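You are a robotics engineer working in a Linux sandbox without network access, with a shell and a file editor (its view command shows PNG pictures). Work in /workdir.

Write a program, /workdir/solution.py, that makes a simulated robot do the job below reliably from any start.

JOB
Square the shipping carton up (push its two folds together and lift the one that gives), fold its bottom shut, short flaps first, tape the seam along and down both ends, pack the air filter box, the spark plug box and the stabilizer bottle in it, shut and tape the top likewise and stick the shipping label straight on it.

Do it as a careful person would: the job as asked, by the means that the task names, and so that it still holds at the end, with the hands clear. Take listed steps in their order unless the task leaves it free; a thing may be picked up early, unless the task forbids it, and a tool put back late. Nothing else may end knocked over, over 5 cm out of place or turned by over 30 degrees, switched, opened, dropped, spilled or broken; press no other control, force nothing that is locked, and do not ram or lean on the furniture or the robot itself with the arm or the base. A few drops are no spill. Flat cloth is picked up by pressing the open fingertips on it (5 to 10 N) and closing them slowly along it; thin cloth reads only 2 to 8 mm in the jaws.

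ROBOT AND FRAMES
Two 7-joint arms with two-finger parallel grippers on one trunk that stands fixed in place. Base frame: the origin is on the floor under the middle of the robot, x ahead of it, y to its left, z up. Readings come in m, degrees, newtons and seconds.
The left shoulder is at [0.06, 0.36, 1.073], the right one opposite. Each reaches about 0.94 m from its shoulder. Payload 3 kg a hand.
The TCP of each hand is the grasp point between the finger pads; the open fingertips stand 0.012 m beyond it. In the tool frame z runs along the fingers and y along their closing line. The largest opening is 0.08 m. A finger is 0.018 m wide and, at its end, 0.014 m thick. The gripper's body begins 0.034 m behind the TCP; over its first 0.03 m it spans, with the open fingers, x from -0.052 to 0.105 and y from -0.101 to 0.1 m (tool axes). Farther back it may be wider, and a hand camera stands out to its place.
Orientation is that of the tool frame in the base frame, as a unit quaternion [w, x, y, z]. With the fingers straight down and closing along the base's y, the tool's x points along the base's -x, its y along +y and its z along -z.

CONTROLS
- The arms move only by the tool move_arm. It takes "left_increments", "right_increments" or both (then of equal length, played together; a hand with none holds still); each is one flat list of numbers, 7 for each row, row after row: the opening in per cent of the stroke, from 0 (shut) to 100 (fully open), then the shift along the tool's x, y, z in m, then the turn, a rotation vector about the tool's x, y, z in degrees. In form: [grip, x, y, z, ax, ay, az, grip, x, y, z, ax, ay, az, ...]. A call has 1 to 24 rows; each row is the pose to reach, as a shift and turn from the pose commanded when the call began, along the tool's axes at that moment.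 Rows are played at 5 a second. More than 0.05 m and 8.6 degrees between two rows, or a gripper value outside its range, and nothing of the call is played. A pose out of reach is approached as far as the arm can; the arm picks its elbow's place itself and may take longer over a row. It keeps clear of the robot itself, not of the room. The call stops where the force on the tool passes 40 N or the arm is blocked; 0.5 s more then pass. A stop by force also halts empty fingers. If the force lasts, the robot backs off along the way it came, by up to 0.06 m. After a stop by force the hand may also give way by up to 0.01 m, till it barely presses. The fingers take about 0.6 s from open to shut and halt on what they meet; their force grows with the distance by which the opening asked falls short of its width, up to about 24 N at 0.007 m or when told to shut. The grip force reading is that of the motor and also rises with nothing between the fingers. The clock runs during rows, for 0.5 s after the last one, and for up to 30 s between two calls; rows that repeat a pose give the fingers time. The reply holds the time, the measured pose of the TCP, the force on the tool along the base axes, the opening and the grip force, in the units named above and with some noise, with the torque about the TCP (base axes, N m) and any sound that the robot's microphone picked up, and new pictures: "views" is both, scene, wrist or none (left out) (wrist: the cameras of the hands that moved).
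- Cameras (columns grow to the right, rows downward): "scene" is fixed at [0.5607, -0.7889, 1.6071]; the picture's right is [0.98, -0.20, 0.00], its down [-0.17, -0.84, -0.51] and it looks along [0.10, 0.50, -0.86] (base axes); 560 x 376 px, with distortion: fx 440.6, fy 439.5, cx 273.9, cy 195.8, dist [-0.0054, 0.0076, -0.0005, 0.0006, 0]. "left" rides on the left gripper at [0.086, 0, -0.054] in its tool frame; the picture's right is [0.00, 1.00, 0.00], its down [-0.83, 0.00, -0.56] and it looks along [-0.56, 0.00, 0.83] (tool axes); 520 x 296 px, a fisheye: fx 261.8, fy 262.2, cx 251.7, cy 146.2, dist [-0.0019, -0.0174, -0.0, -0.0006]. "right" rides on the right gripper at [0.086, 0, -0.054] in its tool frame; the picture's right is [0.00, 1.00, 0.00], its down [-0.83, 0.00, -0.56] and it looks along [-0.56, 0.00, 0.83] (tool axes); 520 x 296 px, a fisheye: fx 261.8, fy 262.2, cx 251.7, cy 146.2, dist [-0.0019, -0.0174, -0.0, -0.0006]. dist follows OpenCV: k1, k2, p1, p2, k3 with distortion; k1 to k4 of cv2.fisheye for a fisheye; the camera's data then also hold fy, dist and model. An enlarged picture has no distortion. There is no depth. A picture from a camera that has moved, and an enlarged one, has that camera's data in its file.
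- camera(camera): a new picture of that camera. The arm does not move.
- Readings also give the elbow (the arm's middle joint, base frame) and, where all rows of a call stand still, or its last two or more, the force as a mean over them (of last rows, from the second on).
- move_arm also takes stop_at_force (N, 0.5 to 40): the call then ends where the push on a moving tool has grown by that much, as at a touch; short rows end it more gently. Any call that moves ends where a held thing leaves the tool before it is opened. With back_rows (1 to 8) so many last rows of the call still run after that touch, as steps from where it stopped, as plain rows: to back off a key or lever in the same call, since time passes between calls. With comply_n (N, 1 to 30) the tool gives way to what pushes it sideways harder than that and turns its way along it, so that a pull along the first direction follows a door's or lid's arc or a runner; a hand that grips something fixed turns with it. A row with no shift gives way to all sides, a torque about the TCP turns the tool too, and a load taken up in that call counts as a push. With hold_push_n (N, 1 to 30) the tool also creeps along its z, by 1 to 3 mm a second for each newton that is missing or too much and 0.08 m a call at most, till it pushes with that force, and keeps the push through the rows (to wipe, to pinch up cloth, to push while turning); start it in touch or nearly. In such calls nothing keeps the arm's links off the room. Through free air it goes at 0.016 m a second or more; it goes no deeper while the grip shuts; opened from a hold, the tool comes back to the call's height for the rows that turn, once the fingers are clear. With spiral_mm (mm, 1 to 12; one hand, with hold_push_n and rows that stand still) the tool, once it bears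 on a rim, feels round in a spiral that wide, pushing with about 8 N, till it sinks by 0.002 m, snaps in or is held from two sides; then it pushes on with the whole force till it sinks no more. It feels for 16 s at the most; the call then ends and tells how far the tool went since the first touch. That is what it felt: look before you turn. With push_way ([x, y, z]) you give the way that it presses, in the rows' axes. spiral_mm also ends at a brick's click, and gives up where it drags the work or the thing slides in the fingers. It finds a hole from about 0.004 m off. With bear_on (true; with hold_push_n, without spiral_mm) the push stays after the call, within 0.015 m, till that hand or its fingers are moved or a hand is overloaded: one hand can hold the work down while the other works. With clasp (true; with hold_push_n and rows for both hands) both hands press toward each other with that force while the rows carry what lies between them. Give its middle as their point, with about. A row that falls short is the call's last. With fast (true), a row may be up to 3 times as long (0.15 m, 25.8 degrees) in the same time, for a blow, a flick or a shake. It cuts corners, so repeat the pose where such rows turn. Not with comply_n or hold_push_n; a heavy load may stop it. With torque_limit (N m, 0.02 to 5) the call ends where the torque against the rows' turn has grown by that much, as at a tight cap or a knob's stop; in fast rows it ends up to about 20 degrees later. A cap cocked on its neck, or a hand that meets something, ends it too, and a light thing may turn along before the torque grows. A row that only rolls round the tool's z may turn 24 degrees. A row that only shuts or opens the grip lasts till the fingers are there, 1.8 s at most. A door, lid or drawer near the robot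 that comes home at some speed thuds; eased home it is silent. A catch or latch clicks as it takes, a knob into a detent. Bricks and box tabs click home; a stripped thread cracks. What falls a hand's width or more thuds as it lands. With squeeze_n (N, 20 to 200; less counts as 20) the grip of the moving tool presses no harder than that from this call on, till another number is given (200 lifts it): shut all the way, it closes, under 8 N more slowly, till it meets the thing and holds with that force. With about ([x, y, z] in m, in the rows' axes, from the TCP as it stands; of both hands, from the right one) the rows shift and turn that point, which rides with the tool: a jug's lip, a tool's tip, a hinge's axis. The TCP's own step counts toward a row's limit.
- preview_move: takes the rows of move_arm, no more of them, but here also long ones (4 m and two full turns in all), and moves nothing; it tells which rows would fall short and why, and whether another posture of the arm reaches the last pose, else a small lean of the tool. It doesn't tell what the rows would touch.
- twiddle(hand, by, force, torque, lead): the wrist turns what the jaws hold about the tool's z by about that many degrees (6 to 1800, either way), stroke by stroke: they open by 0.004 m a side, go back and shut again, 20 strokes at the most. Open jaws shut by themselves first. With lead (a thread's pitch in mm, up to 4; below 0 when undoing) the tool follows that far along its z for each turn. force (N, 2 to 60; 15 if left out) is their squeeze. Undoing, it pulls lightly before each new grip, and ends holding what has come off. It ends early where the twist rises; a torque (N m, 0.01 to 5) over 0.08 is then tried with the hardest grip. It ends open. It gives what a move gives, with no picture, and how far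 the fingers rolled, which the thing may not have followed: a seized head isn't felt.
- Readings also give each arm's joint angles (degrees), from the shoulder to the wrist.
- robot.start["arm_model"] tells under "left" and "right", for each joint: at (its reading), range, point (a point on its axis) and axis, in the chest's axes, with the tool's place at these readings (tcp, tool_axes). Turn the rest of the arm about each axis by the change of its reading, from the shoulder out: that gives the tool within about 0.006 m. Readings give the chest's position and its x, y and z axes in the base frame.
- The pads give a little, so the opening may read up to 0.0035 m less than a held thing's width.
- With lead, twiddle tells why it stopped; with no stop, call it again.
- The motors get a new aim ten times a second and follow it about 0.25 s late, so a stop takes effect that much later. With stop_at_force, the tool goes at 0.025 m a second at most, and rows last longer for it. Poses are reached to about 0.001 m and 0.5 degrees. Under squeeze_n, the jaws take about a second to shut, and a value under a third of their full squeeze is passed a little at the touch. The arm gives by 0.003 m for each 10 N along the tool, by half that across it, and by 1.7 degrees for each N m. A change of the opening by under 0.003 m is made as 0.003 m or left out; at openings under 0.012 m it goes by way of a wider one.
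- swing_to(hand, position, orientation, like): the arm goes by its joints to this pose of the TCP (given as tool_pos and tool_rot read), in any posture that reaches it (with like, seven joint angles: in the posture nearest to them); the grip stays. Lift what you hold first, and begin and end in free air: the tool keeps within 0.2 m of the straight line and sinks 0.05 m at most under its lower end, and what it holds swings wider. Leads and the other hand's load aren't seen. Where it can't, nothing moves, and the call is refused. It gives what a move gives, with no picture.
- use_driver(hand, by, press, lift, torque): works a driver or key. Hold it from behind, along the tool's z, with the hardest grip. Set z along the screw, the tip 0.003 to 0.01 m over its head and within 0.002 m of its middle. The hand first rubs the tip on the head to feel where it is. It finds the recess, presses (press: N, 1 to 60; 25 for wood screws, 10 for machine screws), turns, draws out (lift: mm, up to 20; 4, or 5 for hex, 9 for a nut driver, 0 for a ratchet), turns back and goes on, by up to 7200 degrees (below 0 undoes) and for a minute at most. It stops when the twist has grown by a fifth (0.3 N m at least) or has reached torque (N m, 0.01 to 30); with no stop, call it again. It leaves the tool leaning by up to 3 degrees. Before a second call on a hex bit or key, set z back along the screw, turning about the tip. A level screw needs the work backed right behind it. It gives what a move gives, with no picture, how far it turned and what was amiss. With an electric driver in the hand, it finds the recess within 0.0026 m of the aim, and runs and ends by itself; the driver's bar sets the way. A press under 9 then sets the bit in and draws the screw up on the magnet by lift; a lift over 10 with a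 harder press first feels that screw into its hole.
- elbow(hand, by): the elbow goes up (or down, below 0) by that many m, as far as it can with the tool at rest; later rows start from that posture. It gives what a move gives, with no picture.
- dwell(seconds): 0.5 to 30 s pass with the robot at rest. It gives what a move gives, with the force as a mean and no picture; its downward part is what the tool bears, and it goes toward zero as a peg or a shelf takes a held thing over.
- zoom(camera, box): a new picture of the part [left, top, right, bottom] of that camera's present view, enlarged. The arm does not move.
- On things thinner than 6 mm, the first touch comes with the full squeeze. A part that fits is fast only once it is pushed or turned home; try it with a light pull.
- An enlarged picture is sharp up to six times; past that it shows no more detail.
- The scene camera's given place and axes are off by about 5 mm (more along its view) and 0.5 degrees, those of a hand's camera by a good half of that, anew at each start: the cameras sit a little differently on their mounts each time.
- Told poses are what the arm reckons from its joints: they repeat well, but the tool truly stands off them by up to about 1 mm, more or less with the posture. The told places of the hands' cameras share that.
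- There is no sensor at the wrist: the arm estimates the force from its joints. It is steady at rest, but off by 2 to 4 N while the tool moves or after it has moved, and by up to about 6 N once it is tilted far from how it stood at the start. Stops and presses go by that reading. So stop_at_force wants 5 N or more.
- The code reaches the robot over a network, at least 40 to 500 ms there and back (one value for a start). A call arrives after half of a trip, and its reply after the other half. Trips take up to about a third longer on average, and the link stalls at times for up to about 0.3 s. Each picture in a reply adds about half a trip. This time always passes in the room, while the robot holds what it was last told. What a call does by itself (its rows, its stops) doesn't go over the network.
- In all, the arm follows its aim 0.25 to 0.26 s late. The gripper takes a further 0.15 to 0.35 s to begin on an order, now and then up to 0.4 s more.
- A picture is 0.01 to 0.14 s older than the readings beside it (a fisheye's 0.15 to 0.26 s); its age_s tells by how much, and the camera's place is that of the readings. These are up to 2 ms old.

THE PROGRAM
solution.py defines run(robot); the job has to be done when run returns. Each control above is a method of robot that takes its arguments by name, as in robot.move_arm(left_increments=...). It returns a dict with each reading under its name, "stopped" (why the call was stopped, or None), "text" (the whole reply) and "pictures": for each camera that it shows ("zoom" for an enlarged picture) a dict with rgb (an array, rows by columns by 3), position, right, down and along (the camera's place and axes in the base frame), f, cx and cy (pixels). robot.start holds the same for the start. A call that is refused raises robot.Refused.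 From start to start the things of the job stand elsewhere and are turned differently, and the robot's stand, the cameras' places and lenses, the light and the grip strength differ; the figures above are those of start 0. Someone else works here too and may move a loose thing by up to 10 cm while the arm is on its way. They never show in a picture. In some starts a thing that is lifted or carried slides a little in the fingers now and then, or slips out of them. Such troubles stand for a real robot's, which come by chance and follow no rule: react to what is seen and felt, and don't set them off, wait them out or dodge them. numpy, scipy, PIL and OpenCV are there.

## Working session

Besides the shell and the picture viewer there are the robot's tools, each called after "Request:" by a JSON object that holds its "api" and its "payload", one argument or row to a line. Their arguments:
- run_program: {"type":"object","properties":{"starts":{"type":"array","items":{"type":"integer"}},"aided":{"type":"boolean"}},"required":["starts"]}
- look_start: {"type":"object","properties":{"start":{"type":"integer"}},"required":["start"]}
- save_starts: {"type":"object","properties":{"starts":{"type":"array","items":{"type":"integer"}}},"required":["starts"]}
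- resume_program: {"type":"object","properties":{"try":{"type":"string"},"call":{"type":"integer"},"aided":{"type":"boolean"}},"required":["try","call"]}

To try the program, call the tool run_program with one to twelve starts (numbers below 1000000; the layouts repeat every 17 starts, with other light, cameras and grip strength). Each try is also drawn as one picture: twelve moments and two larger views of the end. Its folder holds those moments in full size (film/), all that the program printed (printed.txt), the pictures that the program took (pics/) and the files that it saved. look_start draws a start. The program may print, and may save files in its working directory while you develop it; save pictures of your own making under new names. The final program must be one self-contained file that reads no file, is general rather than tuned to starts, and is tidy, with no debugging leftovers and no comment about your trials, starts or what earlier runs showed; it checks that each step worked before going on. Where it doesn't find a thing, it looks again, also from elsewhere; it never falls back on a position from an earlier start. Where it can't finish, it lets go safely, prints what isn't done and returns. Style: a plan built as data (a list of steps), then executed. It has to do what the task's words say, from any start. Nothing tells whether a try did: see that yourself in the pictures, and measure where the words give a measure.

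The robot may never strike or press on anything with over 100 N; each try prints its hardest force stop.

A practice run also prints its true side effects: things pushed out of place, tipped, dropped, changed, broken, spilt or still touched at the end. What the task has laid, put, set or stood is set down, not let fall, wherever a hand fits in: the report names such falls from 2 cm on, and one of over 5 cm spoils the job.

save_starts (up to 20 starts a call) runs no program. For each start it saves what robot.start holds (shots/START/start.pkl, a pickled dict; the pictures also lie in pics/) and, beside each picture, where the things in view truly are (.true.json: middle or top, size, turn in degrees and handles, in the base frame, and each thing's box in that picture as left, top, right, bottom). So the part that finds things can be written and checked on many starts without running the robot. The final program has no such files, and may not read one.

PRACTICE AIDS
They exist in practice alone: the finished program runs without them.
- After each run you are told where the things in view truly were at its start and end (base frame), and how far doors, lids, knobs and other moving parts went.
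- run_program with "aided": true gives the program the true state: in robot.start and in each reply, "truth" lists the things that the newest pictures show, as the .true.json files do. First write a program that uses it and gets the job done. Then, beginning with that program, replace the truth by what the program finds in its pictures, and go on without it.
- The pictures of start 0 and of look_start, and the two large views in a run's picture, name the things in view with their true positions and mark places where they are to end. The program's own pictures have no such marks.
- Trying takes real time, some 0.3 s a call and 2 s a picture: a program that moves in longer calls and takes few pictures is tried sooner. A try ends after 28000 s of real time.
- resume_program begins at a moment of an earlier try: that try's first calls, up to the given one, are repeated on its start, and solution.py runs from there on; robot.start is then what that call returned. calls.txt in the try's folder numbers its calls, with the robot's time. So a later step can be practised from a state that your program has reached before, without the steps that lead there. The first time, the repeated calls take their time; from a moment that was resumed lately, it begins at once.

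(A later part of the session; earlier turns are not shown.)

Request:
{"api": "run_program", "payload": {
  "starts": [0,4,9,10],
  "aided": true
}}

```text
start 0: the program ran to its end; ended at 550 s after 213 calls; force stops 0; side effects: none; picture: runs/074_start0/film.png
truly, at the start (base frame, m): shipping carton middle [0.63, -0.319, 0.742], turned -74.0 degrees; air filter box middle [0.607, -0.07, 0.756], turned -45.0 degrees; shipping carton inside top [0.587, -0.332, 0.818], turned -74.0 degrees; spark plug box middle [0.814, -0.211, 0.753], turned -126.0 degrees; stabilizer bottle middle [0.684, 0.096, 0.779], turned -14.0 degrees; shipping label middle [0.725, -0.084, 0.815], turned -94.0 degrees; shipping carton back bottom flap middle [0.586, -0.488, 0.751], turned to 0.0 degrees (shut 90.0, open 0.0); shipping carton front bottom flap middle [0.544, -0.344, 0.742], turned to 0.0 degrees (shut 90.0, open 0.0); shipping carton left bottom flap middle [0.538, -0.309, 0.748], turned to 0.0 degrees (shut 90.0, open 0.0); label feeder middle [0.751, -0.086, 0.777], turned -94.0 degrees; shipping carton back wall middle [0.671, -0.463, 0.751], turned to 178.0 degrees (shut 90.0, open 0.0); shipping carton left wall middle [0.62, -0.286, 0.748], turned to 2.0 degrees (shut 90.0, open 0.0); shipping carton back top flap middle [0.757, -0.439, 0.751], turned to 0.0 degrees (shut 90.0, open 0.0); shipping carton front top flap middle [0.715, -0.295, 0.742], turned to 0.0 degrees (shut 90.0, open 0.0); shipping carton left top flap middle [0.702, -0.262, 0.748], turned to 0.0 degrees (shut 90.0, open 0.0)
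truly, at the end (base frame, m): shipping carton middle [0.727, -0.411, 0.866], turned 22.0 degrees; air filter box middle [0.612, 0.199, 0.756], turned -1.0 degrees; spark plug box middle [0.587, 0.075, 0.753], turned -124.0 degrees; stabilizer bottle middle [0.684, 0.096, 0.779], turned -14.0 degrees; shipping label middle [0.725, -0.084, 0.815], turned -94.0 degrees; shipping carton back bottom flap middle [0.68, -0.297, 0.94], turned to 53.3 degrees (shut 90.0, open 0.0); shipping carton front bottom flap middle [0.716, -0.383, 0.941], turned to 50.7 degrees (shut 90.0, open 0.0); shipping carton left bottom flap middle [0.629, -0.367, 0.915], turned to 87.3 degrees (shut 90.0, open 0.0); shipping carton left wall middle [0.594, -0.381, 0.866], turned to 90.1 degrees (shut 90.0, open 0.0); shipping carton back wall middle [0.669, -0.268, 0.866], turned to 89.9 degrees (shut 90.0, open 0.0); shipping carton right bottom flap middle [0.766, -0.312, 0.915], turned to 87.1 degrees (shut 90.0, open 0.0); shipping carton left top flap middle [0.594, -0.381, 0.782], turned to 0.0 degrees (shut 90.0, open 0.0); shipping carton back top flap middle [0.669, -0.269, 0.778], turned to 0.4 degrees (shut 90.0, open 0.0); label feeder middle [0.751, -0.086, 0.777], turned -94.0 degrees; shipping carton front top flap middle [0.726, -0.41, 0.778], turned to 1.4 degrees (shut 90.0, open 0.0)
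truly, parts that move: shipping carton back bottom flap turns from 90 (shut) to 0 (open) degrees: 0 at the start, -0.5 to 90.8 on the way, 53.3 at the end; shipping carton front bottom flap turns from 90 (shut) to 0 (open) degrees: 0 at the start, -1.2 to 90.2 on the way, 50.7 at the end; shipping carton left bottom flap turns from 90 (shut) to 0 (open) degrees: 0 at the start, 0 to 139.3 on the way, 87.3 at the end; shipping carton back wall turns from 90 (shut) to 0 (open) degrees: 178 at the start, 45 to 178 on the way, 89.9 at the end; shipping carton left wall turns from 90 (shut) to 0 (open) degrees: 2 at the start, 2 to 135 on the way, 90.1 at the end; shipping carton back top flap turns from 90 (shut) to 0 (open) degrees: 0 at the start, -0.7 to 1.3 on the way, 0.4 at the end; shipping carton front top flap turns from 90 (shut) to 0 (open) degrees: 0 at the start, 0 to 4.3 on the way, 1.4 at the end; shipping carton left top flap turns from 90 (shut) to 0 (open) degrees: 0 at the start, 0 to 0 on the way, 0 at the end
Trouble with 'tape the bottom seam': the tape does not run from wall to wall
Trouble with 'tape the bottom seam': there is no room for the right hand at [ 0.7  -0.33  0.99]
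Trouble with 'tape the bottom seam': there is no room for the right hand at [ 0.7  -0.33  0.99]
Trouble with 'tape the bottom seam': there is no room for the right hand at [ 0.7  -0.33  0.99]
Trouble with 'tape the bottom seam': there is no room for the right hand at [ 0.7  -0.33  0.99]
Not done: tape the bottom seam; tip it on one end; stand it on its bottom; spread the short top flaps; turn the carton for packing; spread the long top flaps; pack the air filter box; pack the spark plug box; pack the stabilizer bottle; raise the long top flaps; turn the carton to fold the short top flaps; fold the short top flaps in; turn the carton to fold the long top flaps; fold the long top flaps over them; tape the top seam; lay the label on the top; press the label down; take the hands away

start 4: the program crashed; ended at 808 s after 284 calls; force stops 0; side effects: none; picture: runs/074_start4/film.png
truly, at the start (base frame, m): shipping carton middle [0.713, -0.357, 0.742], turned -77.0 degrees; air filter box middle [0.696, -0.135, 0.756], turned 172.0 degrees; shipping carton inside top [0.669, -0.367, 0.818], turned -77.0 degrees; spark plug box middle [0.712, 0.063, 0.753], turned 16.0 degrees; stabilizer bottle middle [0.631, -0.03, 0.779], turned -91.0 degrees; shipping label middle [0.829, -0.072, 0.815], turned -114.0 degrees; shipping carton back bottom flap middle [0.66, -0.523, 0.751], turned to 0.0 degrees (shut 90.0, open 0.0); shipping carton front bottom flap middle [0.626, -0.377, 0.742], turned to 0.0 degrees (shut 90.0, open 0.0); shipping carton left bottom flap middle [0.622, -0.341, 0.748], turned to 0.0 degrees (shut 90.0, open 0.0); shipping carton right bottom flap middle [0.672, -0.556, 0.744], turned to -0.0 degrees (shut 90.0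, open 0.0); shipping carton back wall middle [0.747, -0.503, 0.751], turned to 178.0 degrees (shut 90.0, open 0.0); shipping carton left wall middle [0.705, -0.322, 0.748], turned to 2.0 degrees (shut 90.0, open 0.0); shipping carton right wall middle [0.754, -0.537, 0.744], turned to 2.0 degrees (shut 90.0, open 0.0)
truly, at the end (base frame, m): shipping carton middle [0.656, -0.154, 0.792], turned 0.0 degrees; air filter box middle [0.617, -0.243, 0.763], turned 91.0 degrees; shipping carton inside top [0.657, -0.231, 0.748], turned 0.0 degrees; spark plug box middle [0.712, 0.063, 0.753], turned 16.0 degrees; stabilizer bottle middle [0.638, 0.225, 0.779], turned -91.0 degrees; shipping label middle [0.829, -0.072, 0.815], turned -114.0 degrees; shipping carton back top flap middle [0.659, -0.336, 0.869], turned to -47.4 degrees (shut 90.0, open 0.0); shipping carton left top flap middle [0.519, -0.232, 0.866], turned to -45.2 degrees (shut 90.0, open 0.0); shipping carton front top flap middle [0.656, -0.126, 0.869], turned to -47.1 degrees (shut 90.0, open 0.0); shipping carton back wall middle [0.659, -0.308, 0.792], turned to 90.7 degrees (shut 90.0, open 0.0); shipping carton right top flap middle [0.797, -0.23, 0.866], turned to -45.6 degrees (shut 90.0, open 0.0); shipping carton left wall middle [0.546, -0.232, 0.792], turned to 89.3 degrees (shut 90.0, open 0.0); shipping carton right wall middle [0.769, -0.231, 0.792], turned to 89.3 degrees (shut 90.0, open 0.0); shipping carton left bottom flap middle [0.584, -0.231, 0.746], turned to 89.9 degrees (shut 90.0, open 0.0); shipping carton back bottom flap middle [0.659, -0.27, 0.742], turned to 90.2 degrees (shut 90.0, open 0.0); shipping carton front bottom flap middle [0.657, -0.192, 0.742], turned to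 90.1 degrees (shut 90.0, open 0.0)
truly, parts that move: shipping carton back bottom flap turns from 90 (shut) to 0 (open) degrees: 0 at the start, -1.3 to 90.3 on the way, 90.2 at the end; shipping carton front bottom flap turns from 90 (shut) to 0 (open) degrees: 0 at the start, -2 to 90.3 on the way, 90.1 at the end; shipping carton left bottom flap turns from 90 (shut) to 0 (open) degrees: 0 at the start, 0 to 142 on the way, 89.9 at the end; shipping carton right bottom flap turns from 90 (shut) to 0 (open) degrees: -0 at the start, -0 to 142.8 on the way, 89.9 at the end; shipping carton back wall turns from 90 (shut) to 0 (open) degrees: 178 at the start, 45 to 178 on the way, 90.7 at the end; shipping carton left wall turns from 90 (shut) to 0 (open) degrees: 2 at the start, 2 to 135 on the way, 89.3 at the end; shipping carton right wall turns from 90 (shut) to 0 (open) degrees: 2 at the start, 2 to 135 on the way, 89.3 at the end; shipping carton left top flap turns from 90 (shut) to 0 (open) degrees: 0 at the start, -83.4 to 0 on the way, -45.2 at the end
Traceback (most recent call last):
  File "solution.py", line 2127, in run
    try: P.work(PLAN[i:])
         ~~~~~~^^^^^^^^^^
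  File "solution.py", line 1581, in work
    if not self.accomplish(step):
           ~~~~~~~~~~~~~~~^^^^^^
  File "solution.py", line 2046, in <lambda>
    def deco(f): setattr(cls,name,lambda self,*a,**k: f(old,self,*a,**k))
                                                      ~^^^^^^^^^^^^^^^^^
  File "solution.py", line 2113, in _
    return old(self,step)
  File "solution.py", line 1594, in accomplish
    step.action(self, step)
    ~~~~~~~~~~~^^^^^^^^^^^^
  File "solution.py", line 1753, in pack
    bench.review([bench.view("right")])
    ~~~~~~~~~~~~^^^^^^^^^^^^^^^^^^^^^^^
  File "solution.py", line 1530, in review
    self.seek(name, views)
    ~~~~~~~~~^^^^^^^^^^^^^
  File "solution.py", line 2046, in <lambda>
    def deco(f): setattr(cls,name,lambda self,*a,**k: f(old,self,*a,**k))
                                                      ~^^^^^^^^^^^^^^^^^
  File "solution.py", line 2088, in _
    if S['n']>n or name in self.doubted: log('   sought',thing_error(self.things[name]))
                                                                     ~~~~~~~~~~~^^^^^^
KeyError: 'air filter box'

start 9: the program ran to its end; ended at 114 s after 45 calls; force stops 0; side effects: none; picture: runs/074_start9/film.png
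truly, at the start (base frame, m): shipping carton middle [0.694, -0.316, 0.742], turned -73.0 degrees; air filter box middle [0.688, -0.075, 0.756], turned 94.0 degrees; shipping carton inside top [0.652, -0.33, 0.818], turned -73.0 degrees; spark plug box middle [0.92, -0.175, 0.753], turned -134.0 degrees; stabilizer bottle middle [0.676, 0.045, 0.779], turned -7.0 degrees; shipping label middle [0.79, 0.017, 0.815], turned -82.0 degrees; shipping carton left bottom flap middle [0.603, -0.308, 0.748], turned to 0.0 degrees (shut 90.0, open 0.0); shipping carton front bottom flap middle [0.609, -0.343, 0.742], turned to 0.0 degrees (shut 90.0, open 0.0); shipping carton left wall middle [0.684, -0.283, 0.748], turned to 2.0 degrees (shut 90.0, open 0.0); shipping carton back bottom flap middle [0.654, -0.486, 0.751], turned to 0.0 degrees (shut 90.0, open 0.0); shipping carton right bottom flap middle [0.668, -0.518, 0.744], turned to -0.0 degrees (shut 90.0, open 0.0); shipping carton back wall middle [0.739, -0.459, 0.751], turned to 178.0 degrees (shut 90.0, open 0.0); shipping carton left top flap middle [0.765, -0.258, 0.748], turned to 0.0 degrees (shut 90.0, open 0.0); shipping carton right wall middle [0.749, -0.493, 0.744], turned to 2.0 degrees (shut 90.0, open 0.0); shipping carton front top flap middle [0.779, -0.29, 0.742], turned to 0.0 degrees (shut 90.0, open 0.0); shipping carton back top flap middle [0.824, -0.433, 0.751], turned to 0.0 degrees (shut 90.0, open 0.0)
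truly, at the end (base frame, m): shipping carton middle [0.694, -0.316, 0.742], turned -73.0 degrees; air filter box middle [0.635, 0.175, 0.756], turned 93.0 degrees; shipping carton inside top [0.652, -0.33, 0.818], turned -73.0 degrees; spark plug box middle [0.92, -0.175, 0.753], turned -134.0 degrees; stabilizer bottle middle [0.676, 0.045, 0.779], turned -7.0 degrees; shipping label middle [0.79, 0.017, 0.815], turned -82.0 degrees; label feeder middle [0.816, 0.021, 0.777], turned -82.0 degrees
truly, parts that move: shipping carton left bottom flap turns from 90 (shut) to 0 (open) degrees: 0 at the start, 0 to 0 on the way, 0 at the end; shipping carton front bottom flap turns from 90 (shut) to 0 (open) degrees: 0 at the start, 0 to 0 on the way, 0 at the end; shipping carton left wall turns from 90 (shut) to 0 (open) degrees: 2 at the start, 2 to 2 on the way, 2 at the end; shipping carton back bottom flap turns from 90 (shut) to 0 (open) degrees: 0 at the start, 0 to 0 on the way, 0 at the end; shipping carton right bottom flap turns from 90 (shut) to 0 (open) degrees: -0 at the start, -0 to -0 on the way, -0 at the end; shipping carton back wall turns from 90 (shut) to 0 (open) degrees: 178 at the start, 178 to 178 on the way, 178 at the end; shipping carton left top flap turns from 90 (shut) to 0 (open) degrees: 0 at the start, 0 to 0 on the way, 0 at the end; shipping carton right wall turns from 90 (shut) to 0 (open) degrees: 2 at the start, 2 to 2 on the way, 2 at the end
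Trouble with 'clear a place to work': the spark plug box cannot be moved
Trouble with 'clear a place to work': swing_to was refused: it found no way there; nothing moved
Trouble with 'clear a place to work': swing_to was refused: it found no way there; nothing moved
Trouble with 'clear a place to work': swing_to was refused: it found no way there; nothing moved
Trouble with 'clear a place to work': swing_to was refused: it found no way there; nothing moved
Not done: clear a place to work; lay the flat carton straight; square the carton up; stand it bottom up; fold the short bottom flaps in; turn the carton to fold the long bottom flaps; fold the long bottom flaps over them; tape the bottom seam; tip it on one end; stand it on its bottom; spread the short top flaps; turn the carton for packing; spread the long top flaps; pack the air filter box; pack the spark plug box; pack the stabilizer bottle; raise the long top flaps; turn the carton to fold the short top flaps; fold the short top flaps in; turn the carton to fold the long top flaps; fold the long top flaps over them; tape the top seam; lay the label on the top; press the label down; take the hands away

start 10: the program ran to its end; ended at 720 s after 306 calls; force stops 0; side effects: pk filter broken; picture: runs/074_start10/film.png
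truly, at the start (base frame, m): shipping carton middle [0.71, -0.28, 0.742], turned -90.0 degrees; air filter box middle [0.805, 0.106, 0.756], turned 30.0 degrees; shipping carton inside top [0.665, -0.28, 0.818], turned -90.0 degrees; spark plug box middle [0.739, -0.017, 0.753], turned -20.0 degrees; stabilizer bottle middle [0.67, 0.096, 0.779], turned -91.0 degrees; shipping label middle [0.85, -0.025, 0.815], turned -90.0 degrees; shipping carton back bottom flap middle [0.621, -0.43, 0.751], turned to 0.0 degrees (shut 90.0, open 0.0); shipping carton right bottom flap middle [0.625, -0.465, 0.744], turned to -0.0 degrees (shut 90.0, open 0.0); shipping carton front bottom flap middle [0.621, -0.28, 0.742], turned to 0.0 degrees (shut 90.0, open 0.0); shipping carton left bottom flap middle [0.625, -0.245, 0.748], turned to 0.0 degrees (shut 90.0, open 0.0); shipping carton back wall middle [0.71, -0.43, 0.751], turned to 178.0 degrees (shut 90.0, open 0.0); shipping carton right wall middle [0.71, -0.465, 0.744], turned to 2.0 degrees (shut 90.0, open 0.0); shipping carton left wall middle [0.71, -0.245, 0.748], turned to 2.0 degrees (shut 90.0, open 0.0)
truly, at the end (base frame, m): shipping carton middle [0.658, -0.133, 0.792], turned 0.0 degrees; air filter box middle [0.81, 0.106, 0.756], turned 32.0 degrees; shipping carton inside top [0.658, -0.21, 0.748], turned 0.0 degrees; spark plug box middle [0.586, 0.1, 0.753], turned -65.0 degrees; stabilizer bottle middle [0.637, 0.149, 0.779], turned -91.0 degrees; shipping label middle [0.85, -0.025, 0.815], turned -90.0 degrees; shipping carton front top flap middle [0.658, -0.106, 0.869], turned to -47.0 degrees (shut 90.0, open 0.0); shipping carton back top flap middle [0.659, -0.316, 0.869], turned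 to -48.0 degrees (shut 90.0, open 0.0); shipping carton left top flap middle [0.519, -0.21, 0.866], turned to -45.3 degrees (shut 90.0, open 0.0); shipping carton back wall middle [0.659, -0.287, 0.792], turned to 90.4 degrees (shut 90.0, open 0.0); shipping carton left wall middle [0.547, -0.21, 0.792], turned to 89.6 degrees (shut 90.0, open 0.0); shipping carton right top flap middle [0.798, -0.21, 0.866], turned to -45.7 degrees (shut 90.0, open 0.0); shipping carton left bottom flap middle [0.585, -0.21, 0.746], turned to 89.9 degrees (shut 90.0, open 0.0); shipping carton front bottom flap middle [0.658, -0.172, 0.742], turned to 90.2 degrees (shut 90.0, open 0.0); shipping carton back bottom flap middle [0.659, -0.249, 0.742], turned to 90.2 degrees (shut 90.0, open 0.0); shipping carton right wall middle [0.77, -0.211, 0.792], turned to 89.6 degrees (shut 90.0, open 0.0)
truly, parts that move: shipping carton back bottom flap turns from 90 (shut) to 0 (open) degrees: 0 at the start, 0 to 90.3 on the way, 90.2 at the end; shipping carton right bottom flap turns from 90 (shut) to 0 (open) degrees: -0 at the start, -0 to 142.9 on the way, 89.9 at the end; shipping carton front bottom flap turns from 90 (shut) to 0 (open) degrees: 0 at the start, -1.1 to 90.3 on the way, 90.2 at the end; shipping carton left bottom flap turns from 90 (shut) to 0 (open) degrees: 0 at the start, 0 to 141.1 on the way, 89.9 at the end; shipping carton back wall turns from 90 (shut) to 0 (open) degrees: 178 at the start, 45 to 178 on the way, 90.4 at the end; shipping carton right wall turns from 90 (shut) to 0 (open) degrees: 2 at the start, 2 to 135 on the way, 89.6 at the end; shipping carton left wall turns from 90 (shut) to 0 (open) degrees: 2 at the start, 2 to 135 on the way, 89.6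 at the end; shipping carton back top flap turns from 90 (shut) to 0 (open) degrees: 0 at the start, -88.9 to 1.5 on the way, -48 at the end
Trouble with 'lay the flat carton straight': could not lay the flat carton straight
Trouble with 'pack the air filter box': the air filter box is not between the jaws
Trouble with 'pack the air filter box': the air filter box is not between the jaws
Trouble with 'pack the air filter box': the air filter box is not between the jaws
Trouble with 'pack the air filter box': the air filter box is not between the jaws
Trouble with 'pack the air filter box': the air filter box is not between the jaws
Not done: pack the air filter box; pack the spark plug box; pack the stabilizer bottle; raise the long top flaps; turn the carton to fold the short top flaps; fold the short top flaps in; turn the carton to fold the long top flaps; fold the long top flaps over them; tape the top seam; lay the label on the top; press the label down; take the hands away
```

```bash
cd /workdir; for s in 0 9 10; do echo "#### $s"; cut -c1-260 runs/074_start$s/log.txt | grep -v "heard: rip$" | head -80; done
```

```text
#### 0
[0 0s] == 0 look the table over  cpu0
[16 35s]    flat c[ 0.6512 -0.39    0.7459] a[ 0.28 -0.96  0.  ] yaw-74.0 u[-1.  -0.3  0. ] skew2 fl[0. 0. 0. 0.] ERR[ 0.7  1.3 -0.5] max2.1 tyaw-74.0 tilt0 bbf=0 btf=0 bw=178 fbf=0 ftf=0 lbf=0 ltf=0 lw=2 front 0.531
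[16 35s]       leaflet c[ 1.059  -0.2804  0.8711] yaw7
[16 35s]       label feeder c[ 0.7249 -0.0834  0.815 ] yaw-5 ERR[-0.1  0.6  0. ] tyaw-94.0 tilt0
[16 35s]       tape gun c[ 0.7572 -0.6918  0.769 ] yaw14 ERR[1.2 1.2 0. ] tyaw13.0 tilt0
[16 35s]       air filter box c[ 0.6081 -0.069   0.756 ] yaw135 ERR[1.1 1.  0. ] tyaw-45.0 tilt0
[16 35s]       spark plug box c[ 0.8165 -0.2115  0.753 ] yaw56 ERR[ 2.5 -0.5  0. ] tyaw-126.0 tilt0
[16 35s]       stabilizer bottle c[0.6843 0.0961 0.7795] yaw-14 ERR[0.3 0.1 0.5] tyaw-14.0 tilt0
[16 35s]    mounts {'left': array([ 0.0006, -0.0013, -0.0035, -0.0021, -0.0008, -0.0025]), 'right': array([-0.0003, -0.0014,  0.0046, -0.0041, -0.0047, -0.0014])}
[16 35s] == 1 clear a place to work  cpu22
[16 35s]    take right spark plug box
[18 70s]    confirm True 1.24 moved[-2.   0.7  0. ] spark plug box c[ 0.8145 -0.2108  0.753 ] yaw54 ERR[0.5 0.2 0. ] tyaw-126.0 tilt0
[22 77s]    taken gap 25.0
[25 91s]    swing right [ -44.   38.   95.  115.  -43.   57. -169.] -> [ -44.   38.   95.  115.  -43.   58. -169.]
[28 97s]    STOP stopped in row 5 (right hand): the force on the tool changed by as much as was asked; the commanded pose now lies on the row's line, as far along as the tool got [array([1., 0., 0.]), array([ 0.,  1., -1.])]
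[31 101s]    confirm True 1.27 moved[ 0.6 -0.6  0. ] spark plug box c[0.5869 0.0748 0.753 ] yaw56 ERR[-0.1 -0.2  0. ] tyaw-124.0 tilt0
[31 101s]    sought spark plug box c[0.5869 0.0748 0.753 ] yaw56 ERR[-0.1 -0.2  0. ] tyaw-124.0 tilt0
[31 101s]    take left air filter box
[36 119s]    confirm True 1.11 moved[-1.5  0.7  0. ] air filter box c[ 0.6067 -0.0683  0.756 ] yaw135 ERR[-0.3  1.7  0. ] tyaw-45.0 tilt0
[40 126s]    taken gap 52.0
[46 136s]    confirm True 1.17 moved[-0.5 -0.9  0. ] air filter box c[0.6105 0.1991 0.756 ] yaw179 ERR[-1.5  0.1  0. ] tyaw-1.0 tilt0
[46 136s]    sought air filter box c[0.6105 0.1991 0.756 ] yaw179 ERR[-1.5  0.1  0. ] tyaw-1.0 tilt0
[46 136s] == 2 lay the flat carton straight  cpu47
[54 156s]    look [0.65] 0.65 1 c[ 0.5816 -0.3713  0.7465] a[ 0.1  -0.99  0.  ] yaw-84.3 u[-1.  -0.1  0. ] skew2 fl[0. 0. 0. 0.] ERR[0.5 0.2 0.1] max1.1 tyaw-84.0 tilt0 bbf=0 btf=0 bw=178 fbf=0 ftf=0 lbf=0 ltf=0 lw=2 rbf=-0
[54 156s] == 3 square the carton up  cpu48
[76 223s]    look [0.59] 0.59 1 c[ 0.5777 -0.3568  0.8182] a[ 0.1 -1.   0. ] yaw-84.5 u[-1.  -0.1  0. ] skew93 fl[0. 0. 0. 0.] ERR[ 0.2  1.2 -0.5] max1.6 tyaw-84.0 tilt0 bbf=0 btf=0 bw=88 fbf=0 lbf=0 ltf=0 lw=92 rbf=-0 rtf=-0 rw=92
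[76 223s] == 4 stand it bottom up  cpu49
[92 265s]    look [0.5] 0.5 15 c[ 0.6099 -0.4007  0.8665] a[ 0.01 -1.    0.  ] yaw-89.3 u[0. 0. 1.] skew92 fl[ 2. -0. -1. -1.] ERR[-0.4  1.3  0.5] max1.9 tyaw-89.0 tilt90 bbf=0 bw=88 fbf=0 ftf=0 lbf=0 ltf=0 lw=92 rbf=-0 rtf=-0 rw=92
[92 265s] == 5 fold the short bottom flaps in  cpu58
[104 312s]    look [0.56] 0.56 1 c[ 0.6096 -0.3997  0.8665] a[-0.01 -1.    0.  ] yaw-90.8 u[0. 0. 1.] skew92 fl[84. 87. -1. -2.] ERR[-0.7  1.   0.5] max1.9 tyaw-91.0 tilt90 bbf=-0 bw=88 fbf=-1 ftf=1 lbf=84 ltf=0 lw=92 rbf=87 rtf=-0 rw=92
[104 312s] == 6 turn the carton to fold the long bottom flaps  cpu59
[117 339s]    look [0.57] 0.57 1 c[ 0.6461 -0.3091  0.8665] a[ 1. -0.  0.] yaw-0.1 u[0. 0. 1.] skew88 fl[84. 87. -2.  1.] ERR[-0.5  2.   0.5] max2.4 tyaw0.0 tilt90 bbf=-0 btf=0 bw=93 fbf=-0 ftf=1 lbf=84 ltf=0 lw=87 rbf=87
[117 339s] == 7 fold the long bottom flaps over them  cpu61
[128 370s]    look [0.54] 0.54 1 c[ 0.6452 -0.3048  0.8665] a[1. 0. 0.] yaw0.1 u[0. 0. 1.] skew90 fl[86. 82. 46. 45.] ERR[-0.3  1.1  0.5] max1.8 tyaw0.0 tilt90 bbf=45 btf=1 bw=90 fbf=46 ftf=0 lbf=87 ltf=0 lw=90 rbf=87
[128 370s] == 8 tape the bottom seam  cpu62
[128 370s]    take right tape gun
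[130 375s]    confirm True 1.54 moved[-0.1  0.4  0. ] tape gun c[ 0.757  -0.6914  0.769 ] yaw14 ERR[1.  1.6 0. ] tyaw13.0 tilt0
[134 382s]    taken gap 22.0
[144 405s]    feel 10.5 [ 5.  2. -1.]
[155 422s]    feel 17.0 [ 1.  1. 10.]
[164 452s]    feel 4.5 [-4.  1. -3.]
[168 460s]    ** heard: snap
[184 490s]    confirm True 1.49 moved[-5.8 -0.2  0. ] tape gun c[ 0.7514 -0.692   0.769 ] yaw15
[184 490s]    sought tape gun c[ 0.7514 -0.692   0.769 ] yaw15
[184 490s]    look [0.22] 0.43 6 c[ 0.696  -0.3388  0.8665] a[0.93 0.37 0.  ] yaw21.7 u[0. 0. 1.] skew89 fl[90. 90. 90. 90.] ERR[-2.7  0.8  0.5] max3.8 tyaw22.0 tilt90 bbf=53 fbf=51 lbf=87 lw=90
[184 490s]    TROUBLE the tape does not run from wall to wall
[184 490s]    recover
[188 497s]    look [0.56] 0.56 1 c[ 0.6976 -0.3381  0.8665] a[0.93 0.37 0.  ] yaw21.9 u[0. 0. 1.] skew90 fl[87. 98. 51. 52.] ERR[-0.2  1.4  0.5] max2.1 tyaw22.0 tilt90 bbf=53 btf=0 bw=90 fbf=51 ftf=1 lbf=87 ltf=0 lw=90 rbf=87
[190 504s]    TROUBLE there is no room for the right hand at [ 0.7  -0.33  0.99]
[190 504s]    recover
[194 510s]    look [0.57] 0.57 1 c[ 0.6977 -0.3379  0.8665] a[0.93 0.37 0.  ] yaw21.9 u[0. 0. 1.] skew90 fl[ 84. 102.  50.  52.] ERR[-0.1  1.6  0.5] max2.3 tyaw22.0 tilt90 bbf=53 btf=0 bw=90 fbf=51 ftf=1 lbf=87 ltf=0 lw=90 rbf=87
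[195 516s]    TROUBLE there is no room for the right hand at [ 0.7  -0.33  0.99]
[195 516s]    recover
[200 523s]    look [0.57] 0.57 1 c[ 0.6977 -0.3378  0.8665] a[0.93 0.37 0.  ] yaw21.9 u[0. 0. 1.] skew90 fl[ 84. 104.  51.  52.] ERR[-0.1  1.6  0.5] max2.4 tyaw22.0 tilt90 bbf=53 btf=0 bw=90 fbf=51 ftf=1 lbf=87 ltf=0 lw=90 rbf=87
[202 529s]    TROUBLE there is no room for the right hand at [ 0.7  -0.33  0.99]
[202 529s]    recover
[207 537s]    look [0.56] 0.56 1 c[ 0.6977 -0.3379  0.8665] a[0.93 0.37 0.  ] yaw21.9 u[0. 0. 1.] skew90 fl[ 84. 106.  50.  52.] ERR[-0.2  1.5  0.5] max2.2 tyaw22.0 tilt90 bbf=53 btf=0 bw=90 fbf=51 ftf=1 lbf=87 ltf=0 lw=90 rbf=87
[208 542s]    TROUBLE there is no room for the right hand at [ 0.7  -0.33  0.99]
[208 542s]    recover
[213 549s]    look [0.57] 0.57 1 c[ 0.6976 -0.338   0.8665] a[0.93 0.37 0.  ] yaw21.8 u[0. 0. 1.] skew90 fl[ 83. 107.  50.  52.] ERR[-0.3  1.5  0.5] max2.1 tyaw22.0 tilt90 bbf=53 btf=0 bw=90 fbf=51 ftf=1 lbf=87 ltf=0 lw=90 rbf=87
#### 9
[0 0s] == 0 look the table over  cpu0
[16 35s]    flat c[ 0.7176 -0.3879  0.7459] a[ 0.3  -0.95  0.  ] yaw-72.7 u[-1.  -0.3  0. ] skew2 fl[0. 0. 0. 0.] ERR[ 1.1 -0.2 -0.3] max1.4 tyaw-73.0 tilt0 bbf=0 btf=0 bw=178 fbf=0 ftf=0 lbf=0 ltf=0 lw=2 rbf=-0 rtf=-0 rw=2 front 0.579
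[16 35s]       leaflet c[ 1.1169 -0.3535  0.8711] yaw4
[16 35s]       label feeder c[0.7888 0.0163 0.815 ] yaw8 ERR[-1.2 -0.7  0. ] tyaw-82.0 tilt0
[16 35s]       tape gun c[ 0.877  -0.6665  0.769 ] yaw1 ERR[ 1.  -0.5  0. ] tyaw0.0 tilt0
[16 35s]       air filter box c[ 0.6875 -0.0748  0.756 ] yaw94 ERR[-0.5  0.2  0. ] tyaw94.0 tilt0
[16 35s]       spark plug box c[ 0.9202 -0.1763  0.753 ] yaw43 ERR[ 0.2 -1.3  0. ] tyaw-134.0 tilt0
[16 35s]       stabilizer bottle c[0.6759 0.045  0.7795] yaw-14 ERR[-0.1 -0.   0.5] tyaw-7.0 tilt0
[16 35s]    mounts {'left': array([-0.0035, -0.0024, -0.0005, -0.0023, -0.0047, -0.0006]), 'right': array([-0.0002,  0.0017,  0.0037, -0.0018,  0.0002,  0.0036])}
[16 35s] == 1 clear a place to work  cpu23
[16 35s]    take right air filter box
[19 74s]    confirm True 1.02 moved[0.4 0.5 0. ] air filter box c[ 0.6879 -0.0743  0.756 ] yaw94 ERR[-0.1  0.7  0. ] tyaw94.0 tilt0
[23 81s]    taken gap 51.7
[29 91s]    confirm True 0.94 moved[ 0.9 -0.1  0. ] air filter box c[0.6349 0.1749 0.756 ] yaw94 ERR[-0.1 -0.1  0. ] tyaw93.0 tilt0
[29 91s]    sought air filter box c[0.6349 0.1749 0.756 ] yaw94 ERR[-0.1 -0.1  0. ] tyaw93.0 tilt0
[29 91s]    TROUBLE the spark plug box cannot be moved
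[29 91s]    recover
[32 98s]    TROUBLE swing_to was refused: it found no way there; nothing moved
[32 98s]    look [] 0 0 c[ 0.7176 -0.3879  0.7459] a[ 0.3  -0.95  0.  ] yaw-72.7 u[-1.  -0.3  0. ] skew2 fl[0. 0. 0. 0.] ERR[ 1.3 -0.3 -0.4] max1.4 tyaw-73.0 tilt0 
[32 98s]    recover
[35 104s]    TROUBLE swing_to was refused: it found no way there; nothing moved
[35 104s]    look [] 0 0 c[ 0.7176 -0.3879  0.7459] a[ 0.3  -0.95  0.  ] yaw-72.7 u[-1.  -0.3  0. ] skew2 fl[0. 0. 0. 0.] ERR[ 1.3 -0.3 -0.4] max1.4 tyaw-73.0 tilt0 
[35 104s]    recover
[38 110s]    TROUBLE swing_to was refused: it found no way there; nothing moved
[38 110s]    look [] 0 0 c[ 0.7176 -0.3879  0.7459] a[ 0.3  -0.95  0.  ] yaw-72.7 u[-1.  -0.3  0. ] skew2 fl[0. 0. 0. 0.] ERR[ 1.3 -0.3 -0.4] max1.4 tyaw-73.0 tilt0 
[38 110s]    recover
[39 112s]    TROUBLE swing_to was refused: it found no way there; nothing moved
[39 112s]    look [] 0 0 c[ 0.7176 -0.3879  0.7459] a[ 0.3  -0.95  0.  ] yaw-72.7 u[-1.  -0.3  0. ] skew2 fl[0. 0. 0. 0.] ERR[ 1.3 -0.3 -0.4] max1.4 tyaw-73.0 tilt0 
[39 112s]    recover
[40 113s]    TROUBLE swing_to was refused: it found no way there; nothing moved
[40 113s]    look [] 0 0 c[ 0.7176 -0.3879  0.7459] a[ 0.3  -0.95  0.  ] yaw-72.7 u[-1.  -0.3  0. ] skew2 fl[0. 0. 0. 0.] ERR[ 1.3 -0.3 -0.4] max1.4 tyaw-73.0 tilt0 
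#### 10
[0 0s] == 0 look the table over  cpu0
[16 34s]    flat c[ 0.7111 -0.3553  0.7459] a[-0. -1.  0.] yaw-90.0 u[-1.  0.  0.] skew2 fl[0. 0. 0. 0.] ERR[ 1.1 -0.3 -0.3] max1.4 tyaw-90.0 tilt0 bbf=0 btf=0 bw=178 fbf=0 ftf=0 lbf=0 ltf=0 lw=2 rbf=-0 rtf=-0 rw=2 front 0.531
[16 34s]       leaflet c[ 1.0551 -0.3547  0.8711] yaw-0
[16 34s]       label feeder c[ 0.8488 -0.0252  0.815 ] yaw0 ERR[-1.2 -0.2  0. ] tyaw-90.0 tilt0
[16 34s]       tape gun c[ 0.7397 -0.7015  0.769 ] yaw11 ERR[ 0.7 -0.5  0. ] tyaw10.0 tilt0
[16 34s]       air filter box c[0.8044 0.1057 0.756 ] yaw31 ERR[-0.6 -0.3  0. ] tyaw30.0 tilt0
[16 34s]       spark plug box c[ 0.7388 -0.0167  0.753 ] yaw160 ERR[-0.2  0.3  0. ] tyaw-20.0 tilt0
[16 34s]       stabilizer bottle c[0.6695 0.0958 0.7795] yaw-14 ERR[-0.5 -0.2  0.5] tyaw-91.0 tilt0
[16 34s]    mounts {'left': array([ 0.0004,  0.    ,  0.006 , -0.0031,  0.0022,  0.0017]), 'right': array([-0.0003, -0.0025, -0.0064, -0.0011,  0.0006,  0.0009])}
[16 34s] == 1 clear a place to work  cpu19
[16 34s]    take left spark plug box
[19 64s]    confirm True 1.14 moved[-0.   0.2  0. ] spark plug box c[ 0.7387 -0.0165  0.753 ] yaw160 ERR[-0.3  0.5  0. ] tyaw-20.0 tilt0
[23 72s]    taken gap 23.4
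[29 81s]    confirm True 1.12 moved[-0.4 -0.4  0. ] spark plug box c[0.5856 0.0996 0.753 ] yaw115 ERR[-0.4 -0.4  0. ] tyaw-65.0 tilt0
[29 81s]    sought spark plug box c[0.5856 0.0996 0.753 ] yaw115 ERR[-0.4 -0.4  0. ] tyaw-65.0 tilt0
[29 81s]    take left stabilizer bottle
[31 85s]    confirm True 1.21 moved[0.2 0.4 0. ] stabilizer bottle c[0.6697 0.0962 0.7795] yaw-13 ERR[-0.3  0.2  0.5] tyaw-91.0 tilt0
[35 93s]    taken gap 24.0
[41 101s]    confirm True 1.17 moved[ 0.6 -0.7  0. ] stabilizer bottle c[0.6366 0.1493 0.7795] yaw-12 ERR[-0.4  0.3  0.5] tyaw-91.0 tilt0
[41 101s]    sought stabilizer bottle c[0.6366 0.1493 0.7795] yaw-12 ERR[-0.4  0.3  0.5] tyaw-91.0 tilt0
[41 101s] == 2 lay the flat carton straight  cpu26
[49 121s]    look [0.75] 0.75 1 c[ 0.648  -0.2679  0.7462] a[ 0.1 -1.   0. ] yaw-84.5 u[-1.  -0.1  0. ] skew2 fl[0. 0. 0. 0.] ERR[ 0.   0.1 -0.1] max0.9 tyaw-84.0 tilt0 bbf=0 bw=178 fbf=0 ftf=0 lbf=0 ltf=0 lw=2 rbf=-0 rtf=-0 rw=2
[49 121s]    TROUBLE could not lay the flat carton straight
[49 121s]    recover
[53 125s]    look [0.75] 0.75 1 c[ 0.6482 -0.268   0.7465] a[ 0.1 -1.   0. ] yaw-84.5 u[-1.  -0.1  0. ] skew2 fl[0. 0. 0. 0.] ERR[0.2 0.  0.3] max1.0 tyaw-84.0 tilt0 bbf=0 bw=178 fbf=0 ftf=0 lbf=0 ltf=0 lw=2 rbf=-0 rtf=-0 rw=2
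[61 142s]    look [0.77] 0.77 1 c[ 0.6429 -0.2614  0.7464] a[ 0.03 -1.    0.  ] yaw-88.2 u[-1. -0.  0.] skew2 fl[0. 0. 0. 0.] ERR[ 0.4 -0.1  0.1] max1.0 tyaw-88.0 tilt0 bbf=0 btf=0 bw=178 fbf=0 lbf=0 ltf=0 lw=2 rbf=-0 rtf=-0 rw=2
[61 142s] == 3 square the carton up  cpu30
[83 210s]    look [0.67] 0.67 1 c[ 0.6408 -0.2481  0.8183] a[ 0.03 -1.    0.  ] yaw-88.4 u[-1. -0.  0.] skew92 fl[0. 0. 0. 0.] ERR[ 0.8 -0.1 -0.5] max1.2 tyaw-88.0 tilt0 bbf=0 btf=0 bw=88 fbf=0 lbf=0 ltf=0 lw=92 rbf=-0 rtf=-0 rw=92
[83 210s] == 4 stand it bottom up  cpu31
[99 251s]    look [0.58] 0.58 1 c[ 0.6304 -0.2603  0.8665] a[ 0.01 -1.    0.  ] yaw-89.7 u[0. 0. 1.] skew92 fl[ 3. -2. -1.  1.] ERR[0.1 0.7 0.5] max1.2 tyaw-90.0 tilt90 bbf=0 bw=88 fbf=0 ftf=0 lbf=0 ltf=0 lw=92 rbf=-0 rtf=-0 rw=92
[99 251s] == 5 fold the short bottom flaps in  cpu33
[111 291s]    look [0.63] 0.63 1 c[ 0.6301 -0.2604  0.8665] a[-0.01 -1.    0.  ] yaw-90.8 u[0. 0. 1.] skew92 fl[86. 88. -1. -1.] ERR[-0.2 -0.4  0.5] max1.0 tyaw-91.0 tilt90 bbf=0 bw=89 fbf=0 ftf=0 lbf=86 ltf=0 lw=91 rbf=87 rtf=-0 rw=91
[111 291s] == 6 turn the carton to fold the long bottom flaps  cpu34
[124 318s]    look [0.64] 0.64 1 c[ 0.6546 -0.2407  0.8665] a[1. 0. 0.] yaw0.2 u[0. 0. 1.] skew88 fl[86. 87. -3.  2.] ERR[-0.4  0.3  0.5] max1.0 tyaw0.0 tilt90 bbf=0 btf=1 bw=93 fbf=-0 ftf=0 lbf=85 ltf=0 lw=87 rbf=87 rw=87
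[124 318s] == 7 fold the long bottom flaps over them  cpu36
[135 350s]    look [0.61] 0.61 1 c[ 0.6546 -0.2423  0.8665] a[1. 0. 0.] yaw0.2 u[0. 0. 1.] skew89 fl[86. 85. 48. 45.] ERR[-0.4 -0.5  0.5] max1.3 tyaw0.0 tilt90 bbf=45 btf=1 bw=91 fbf=47 ftf=1 lbf=87 ltf=0 lw=89 rbf=87 rw=89
[135 350s] == 8 tape the bottom seam  cpu37
[135 350s]    take right tape gun
[137 355s]    confirm True 1.74 moved[-1.2 -0.6  0. ] tape gun c[ 0.7385 -0.7021  0.769 ] yaw11 ERR[-0.5 -1.1  0. ] tyaw10.0 tilt0
[141 362s]    taken gap 22.1
[155 390s]    feel 18.0 [ 4.  1. -4.]
[162 402s]    feel 7.0 [-2. -0.  5.]
[163 406s]    ** heard: rip, rip, rip
[166 418s]    ** heard: rip, rip, rip
[171 432s]    feel 6.0 [-7. -1. -5.]
[175 441s]    ** heard: snap
[186 465s]    confirm True 1.53 moved[1.4 2.1 0. ] tape gun c[ 0.7411 -0.6995  0.769 ] yaw11
[186 465s]    sought tape gun c[ 0.7411 -0.6995  0.769 ] yaw11
[186 465s]    look [0.6] 0.6 1 c[ 0.6545 -0.2421  0.8665] a[1. 0. 0.] yaw0.2 u[0. 0. 1.] skew89 fl[90. 90. 90. 90.] ERR[-0.  -0.3  0.5] max0.9 tyaw0.0 tilt90 bbf=90 btf=1 bw=90 fbf=90 ftf=1 lbf=90 ltf=0 lw=90 rbf=90 rw=90
[186 465s] == 9 tip it on one end  cpu40
[200 506s]    look [0.66] 0.66 1 c[ 0.6622 -0.2505  0.8533] a[ 0.  0. -1.] yaw0.0 u[-1. -0.  0.] skew90 fl[0. 0. 0. 0.] ERR[ 0.5 -0.2 -0.2] max1.3 tyaw90.0 tilt90 bbf=90 btf=0 bw=90 fbf=90 ftf=1 lbf=90 ltf=0 lw=90
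[200 506s] == 10 stand it on its bottom  cpu41
[212 531s]    look [0.6] 0.6 1 c[ 0.6608 -0.2378  0.7922] a[ 0. -1.  0.] yaw-89.8 u[0. 0. 1.] skew90 fl[ 4. -2. -1. -1.] ERR[0.3 1.  0.2] max1.6 tyaw-90.0 tilt90 bbf=90 btf=-0 bw=90 ftf=1 lbf=90 ltf=0 lw=90 rbf=90 rtf=0 rw=90
[212 531s] == 11 spread the short top flaps  cpu43
[222 554s]    look [0.63] 0.63 1 c[ 0.6606 -0.2386  0.7922] a[ 0.01 -1.    0.  ] yaw-89.7 u[0. 0. 1.] skew91 fl[-45. -47.  -1.  -1.] ERR[ 0.3 -0.6  0.2] max1.1 tyaw-90.0 tilt90 bbf=90 btf=-0 bw=90 ftf=1 lbf=90 ltf=-45 lw=90 rbf=90 rtf=-46 rw=90
[222 554s] == 12 turn the carton for packing  cpu44
[235 582s]    look [0.71] 0.71 1 c[ 0.6583 -0.2102  0.7922] a[ 1. -0.  0.] yaw-0.1 u[0. 0. 1.] skew90 fl[-46. -47.  -3.   2.] ERR[-0.2  0.5  0.2] max1.0 tyaw0.0 tilt90 bbf=90 btf=-1 bw=90 fbf=90 ftf=1 lbf=90 ltf=-45 lw=90 rtf=-46 rw=90
[235 582s] == 13 spread the long top flaps  cpu46
[245 605s]    look [0.74] 0.74 1 c[ 0.6583 -0.2102  0.7922] a[1. 0. 0.] yaw0.0 u[0. 0. 1.] skew90 fl[-46. -46. -48. -47.] ERR[-0.2  0.   0.2] max0.9 tyaw0.0 tilt90 bbf=90 btf=-48 bw=90 fbf=90 ftf=-47 lbf=90 ltf=-45 lw=90 rtf=-46 rw=90
[245 605s] == 14 pack the air filter box  cpu47
[245 605s]    take left air filter box
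[247 611s]    confirm True 1.33 moved[-0.2  0.4  0. ] air filter box c[0.8042 0.1061 0.756 ] yaw30 ERR[-0.8  0.1  0. ] tyaw30.0 tilt0
[250 616s]    ** heard: crack
[250 616s]    TROUBLE the air filter box is not between the jaws
[250 616s]    recover
[257 628s]    confirm True 0.79 moved[ 5.  -5.6  0. ] air filter box c[0.8092 0.1005 0.756 ] yaw30 ERR[ 2.2 -3.5  0. ] tyaw31.0 tilt1
[257 628s]    sought air filter box c[0.8092 0.1005 0.756 ] yaw30 ERR[ 2.2 -3.5  0. ] tyaw31.0 tilt1
[257 628s]    look [0.75] 0.75 1 c[ 0.6584 -0.2104  0.7922] a[1. 0. 0.] yaw0.0 u[0. 0. 1.] skew90 fl[-46. -46. -48. -47.] ERR[-0.1 -0.2  0.2] max0.8 tyaw0.0 tilt90 bbf=90 btf=-48 bw=90 fbf=90 ftf=-47 lbf=90 ltf=-45 lw=90 rtf=-46 rw=90
[257 628s]    take left air filter box
[259 634s]    confirm True 0.91 moved[-0.  -0.6  0. ] air filter box c[0.8092 0.0999 0.756 ] yaw31 ERR[ 2.2 -4.1  0. ] tyaw31.0 tilt1
[262 639s]    TROUBLE the air filter box is not between the jaws
[262 639s]    recover
[269 650s]    confirm True 0.83 moved[0.2 3.2 0. ] air filter box c[0.8094 0.1031 0.756 ] yaw31 ERR[-3.6  7.1  0. ] tyaw31.0 tilt1
[269 650s]    sought air filter box c[0.8094 0.1031 0.756 ] yaw31 ERR[-3.6  7.1  0. ] tyaw31.0 tilt1
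[269 650s]    look [0.74] 0.74 1 c[ 0.6584 -0.2103  0.7922] a[ 1. -0.  0.] yaw-0.0 u[0. 0. 1.] skew90 fl[-46. -46. -48. -47.] ERR[-0.1 -0.   0.2] max0.7 tyaw0.0 tilt90 bbf=90 btf=-48 bw=90 fbf=90 ftf=-47 lbf=90 ltf=-45 lw=90 rtf=-46 rw=90
[269 650s]    take left air filter box
[272 657s]    confirm True 0.98 moved[-0.8 -0.4  0. ] air filter box c[0.8086 0.1027 0.756 ] yaw31 ERR[-4.4  6.7  0. ] tyaw31.0 tilt1
[275 663s]    TROUBLE the air filter box is not between the jaws
[275 663s]    recover
[282 674s]    confirm True 0.81 moved[-0.5  3.5  0. ] air filter box c[0.8081 0.1062 0.756 ] yaw32 ERR[-3.9  7.2  0. ] tyaw31.0 tilt2
```

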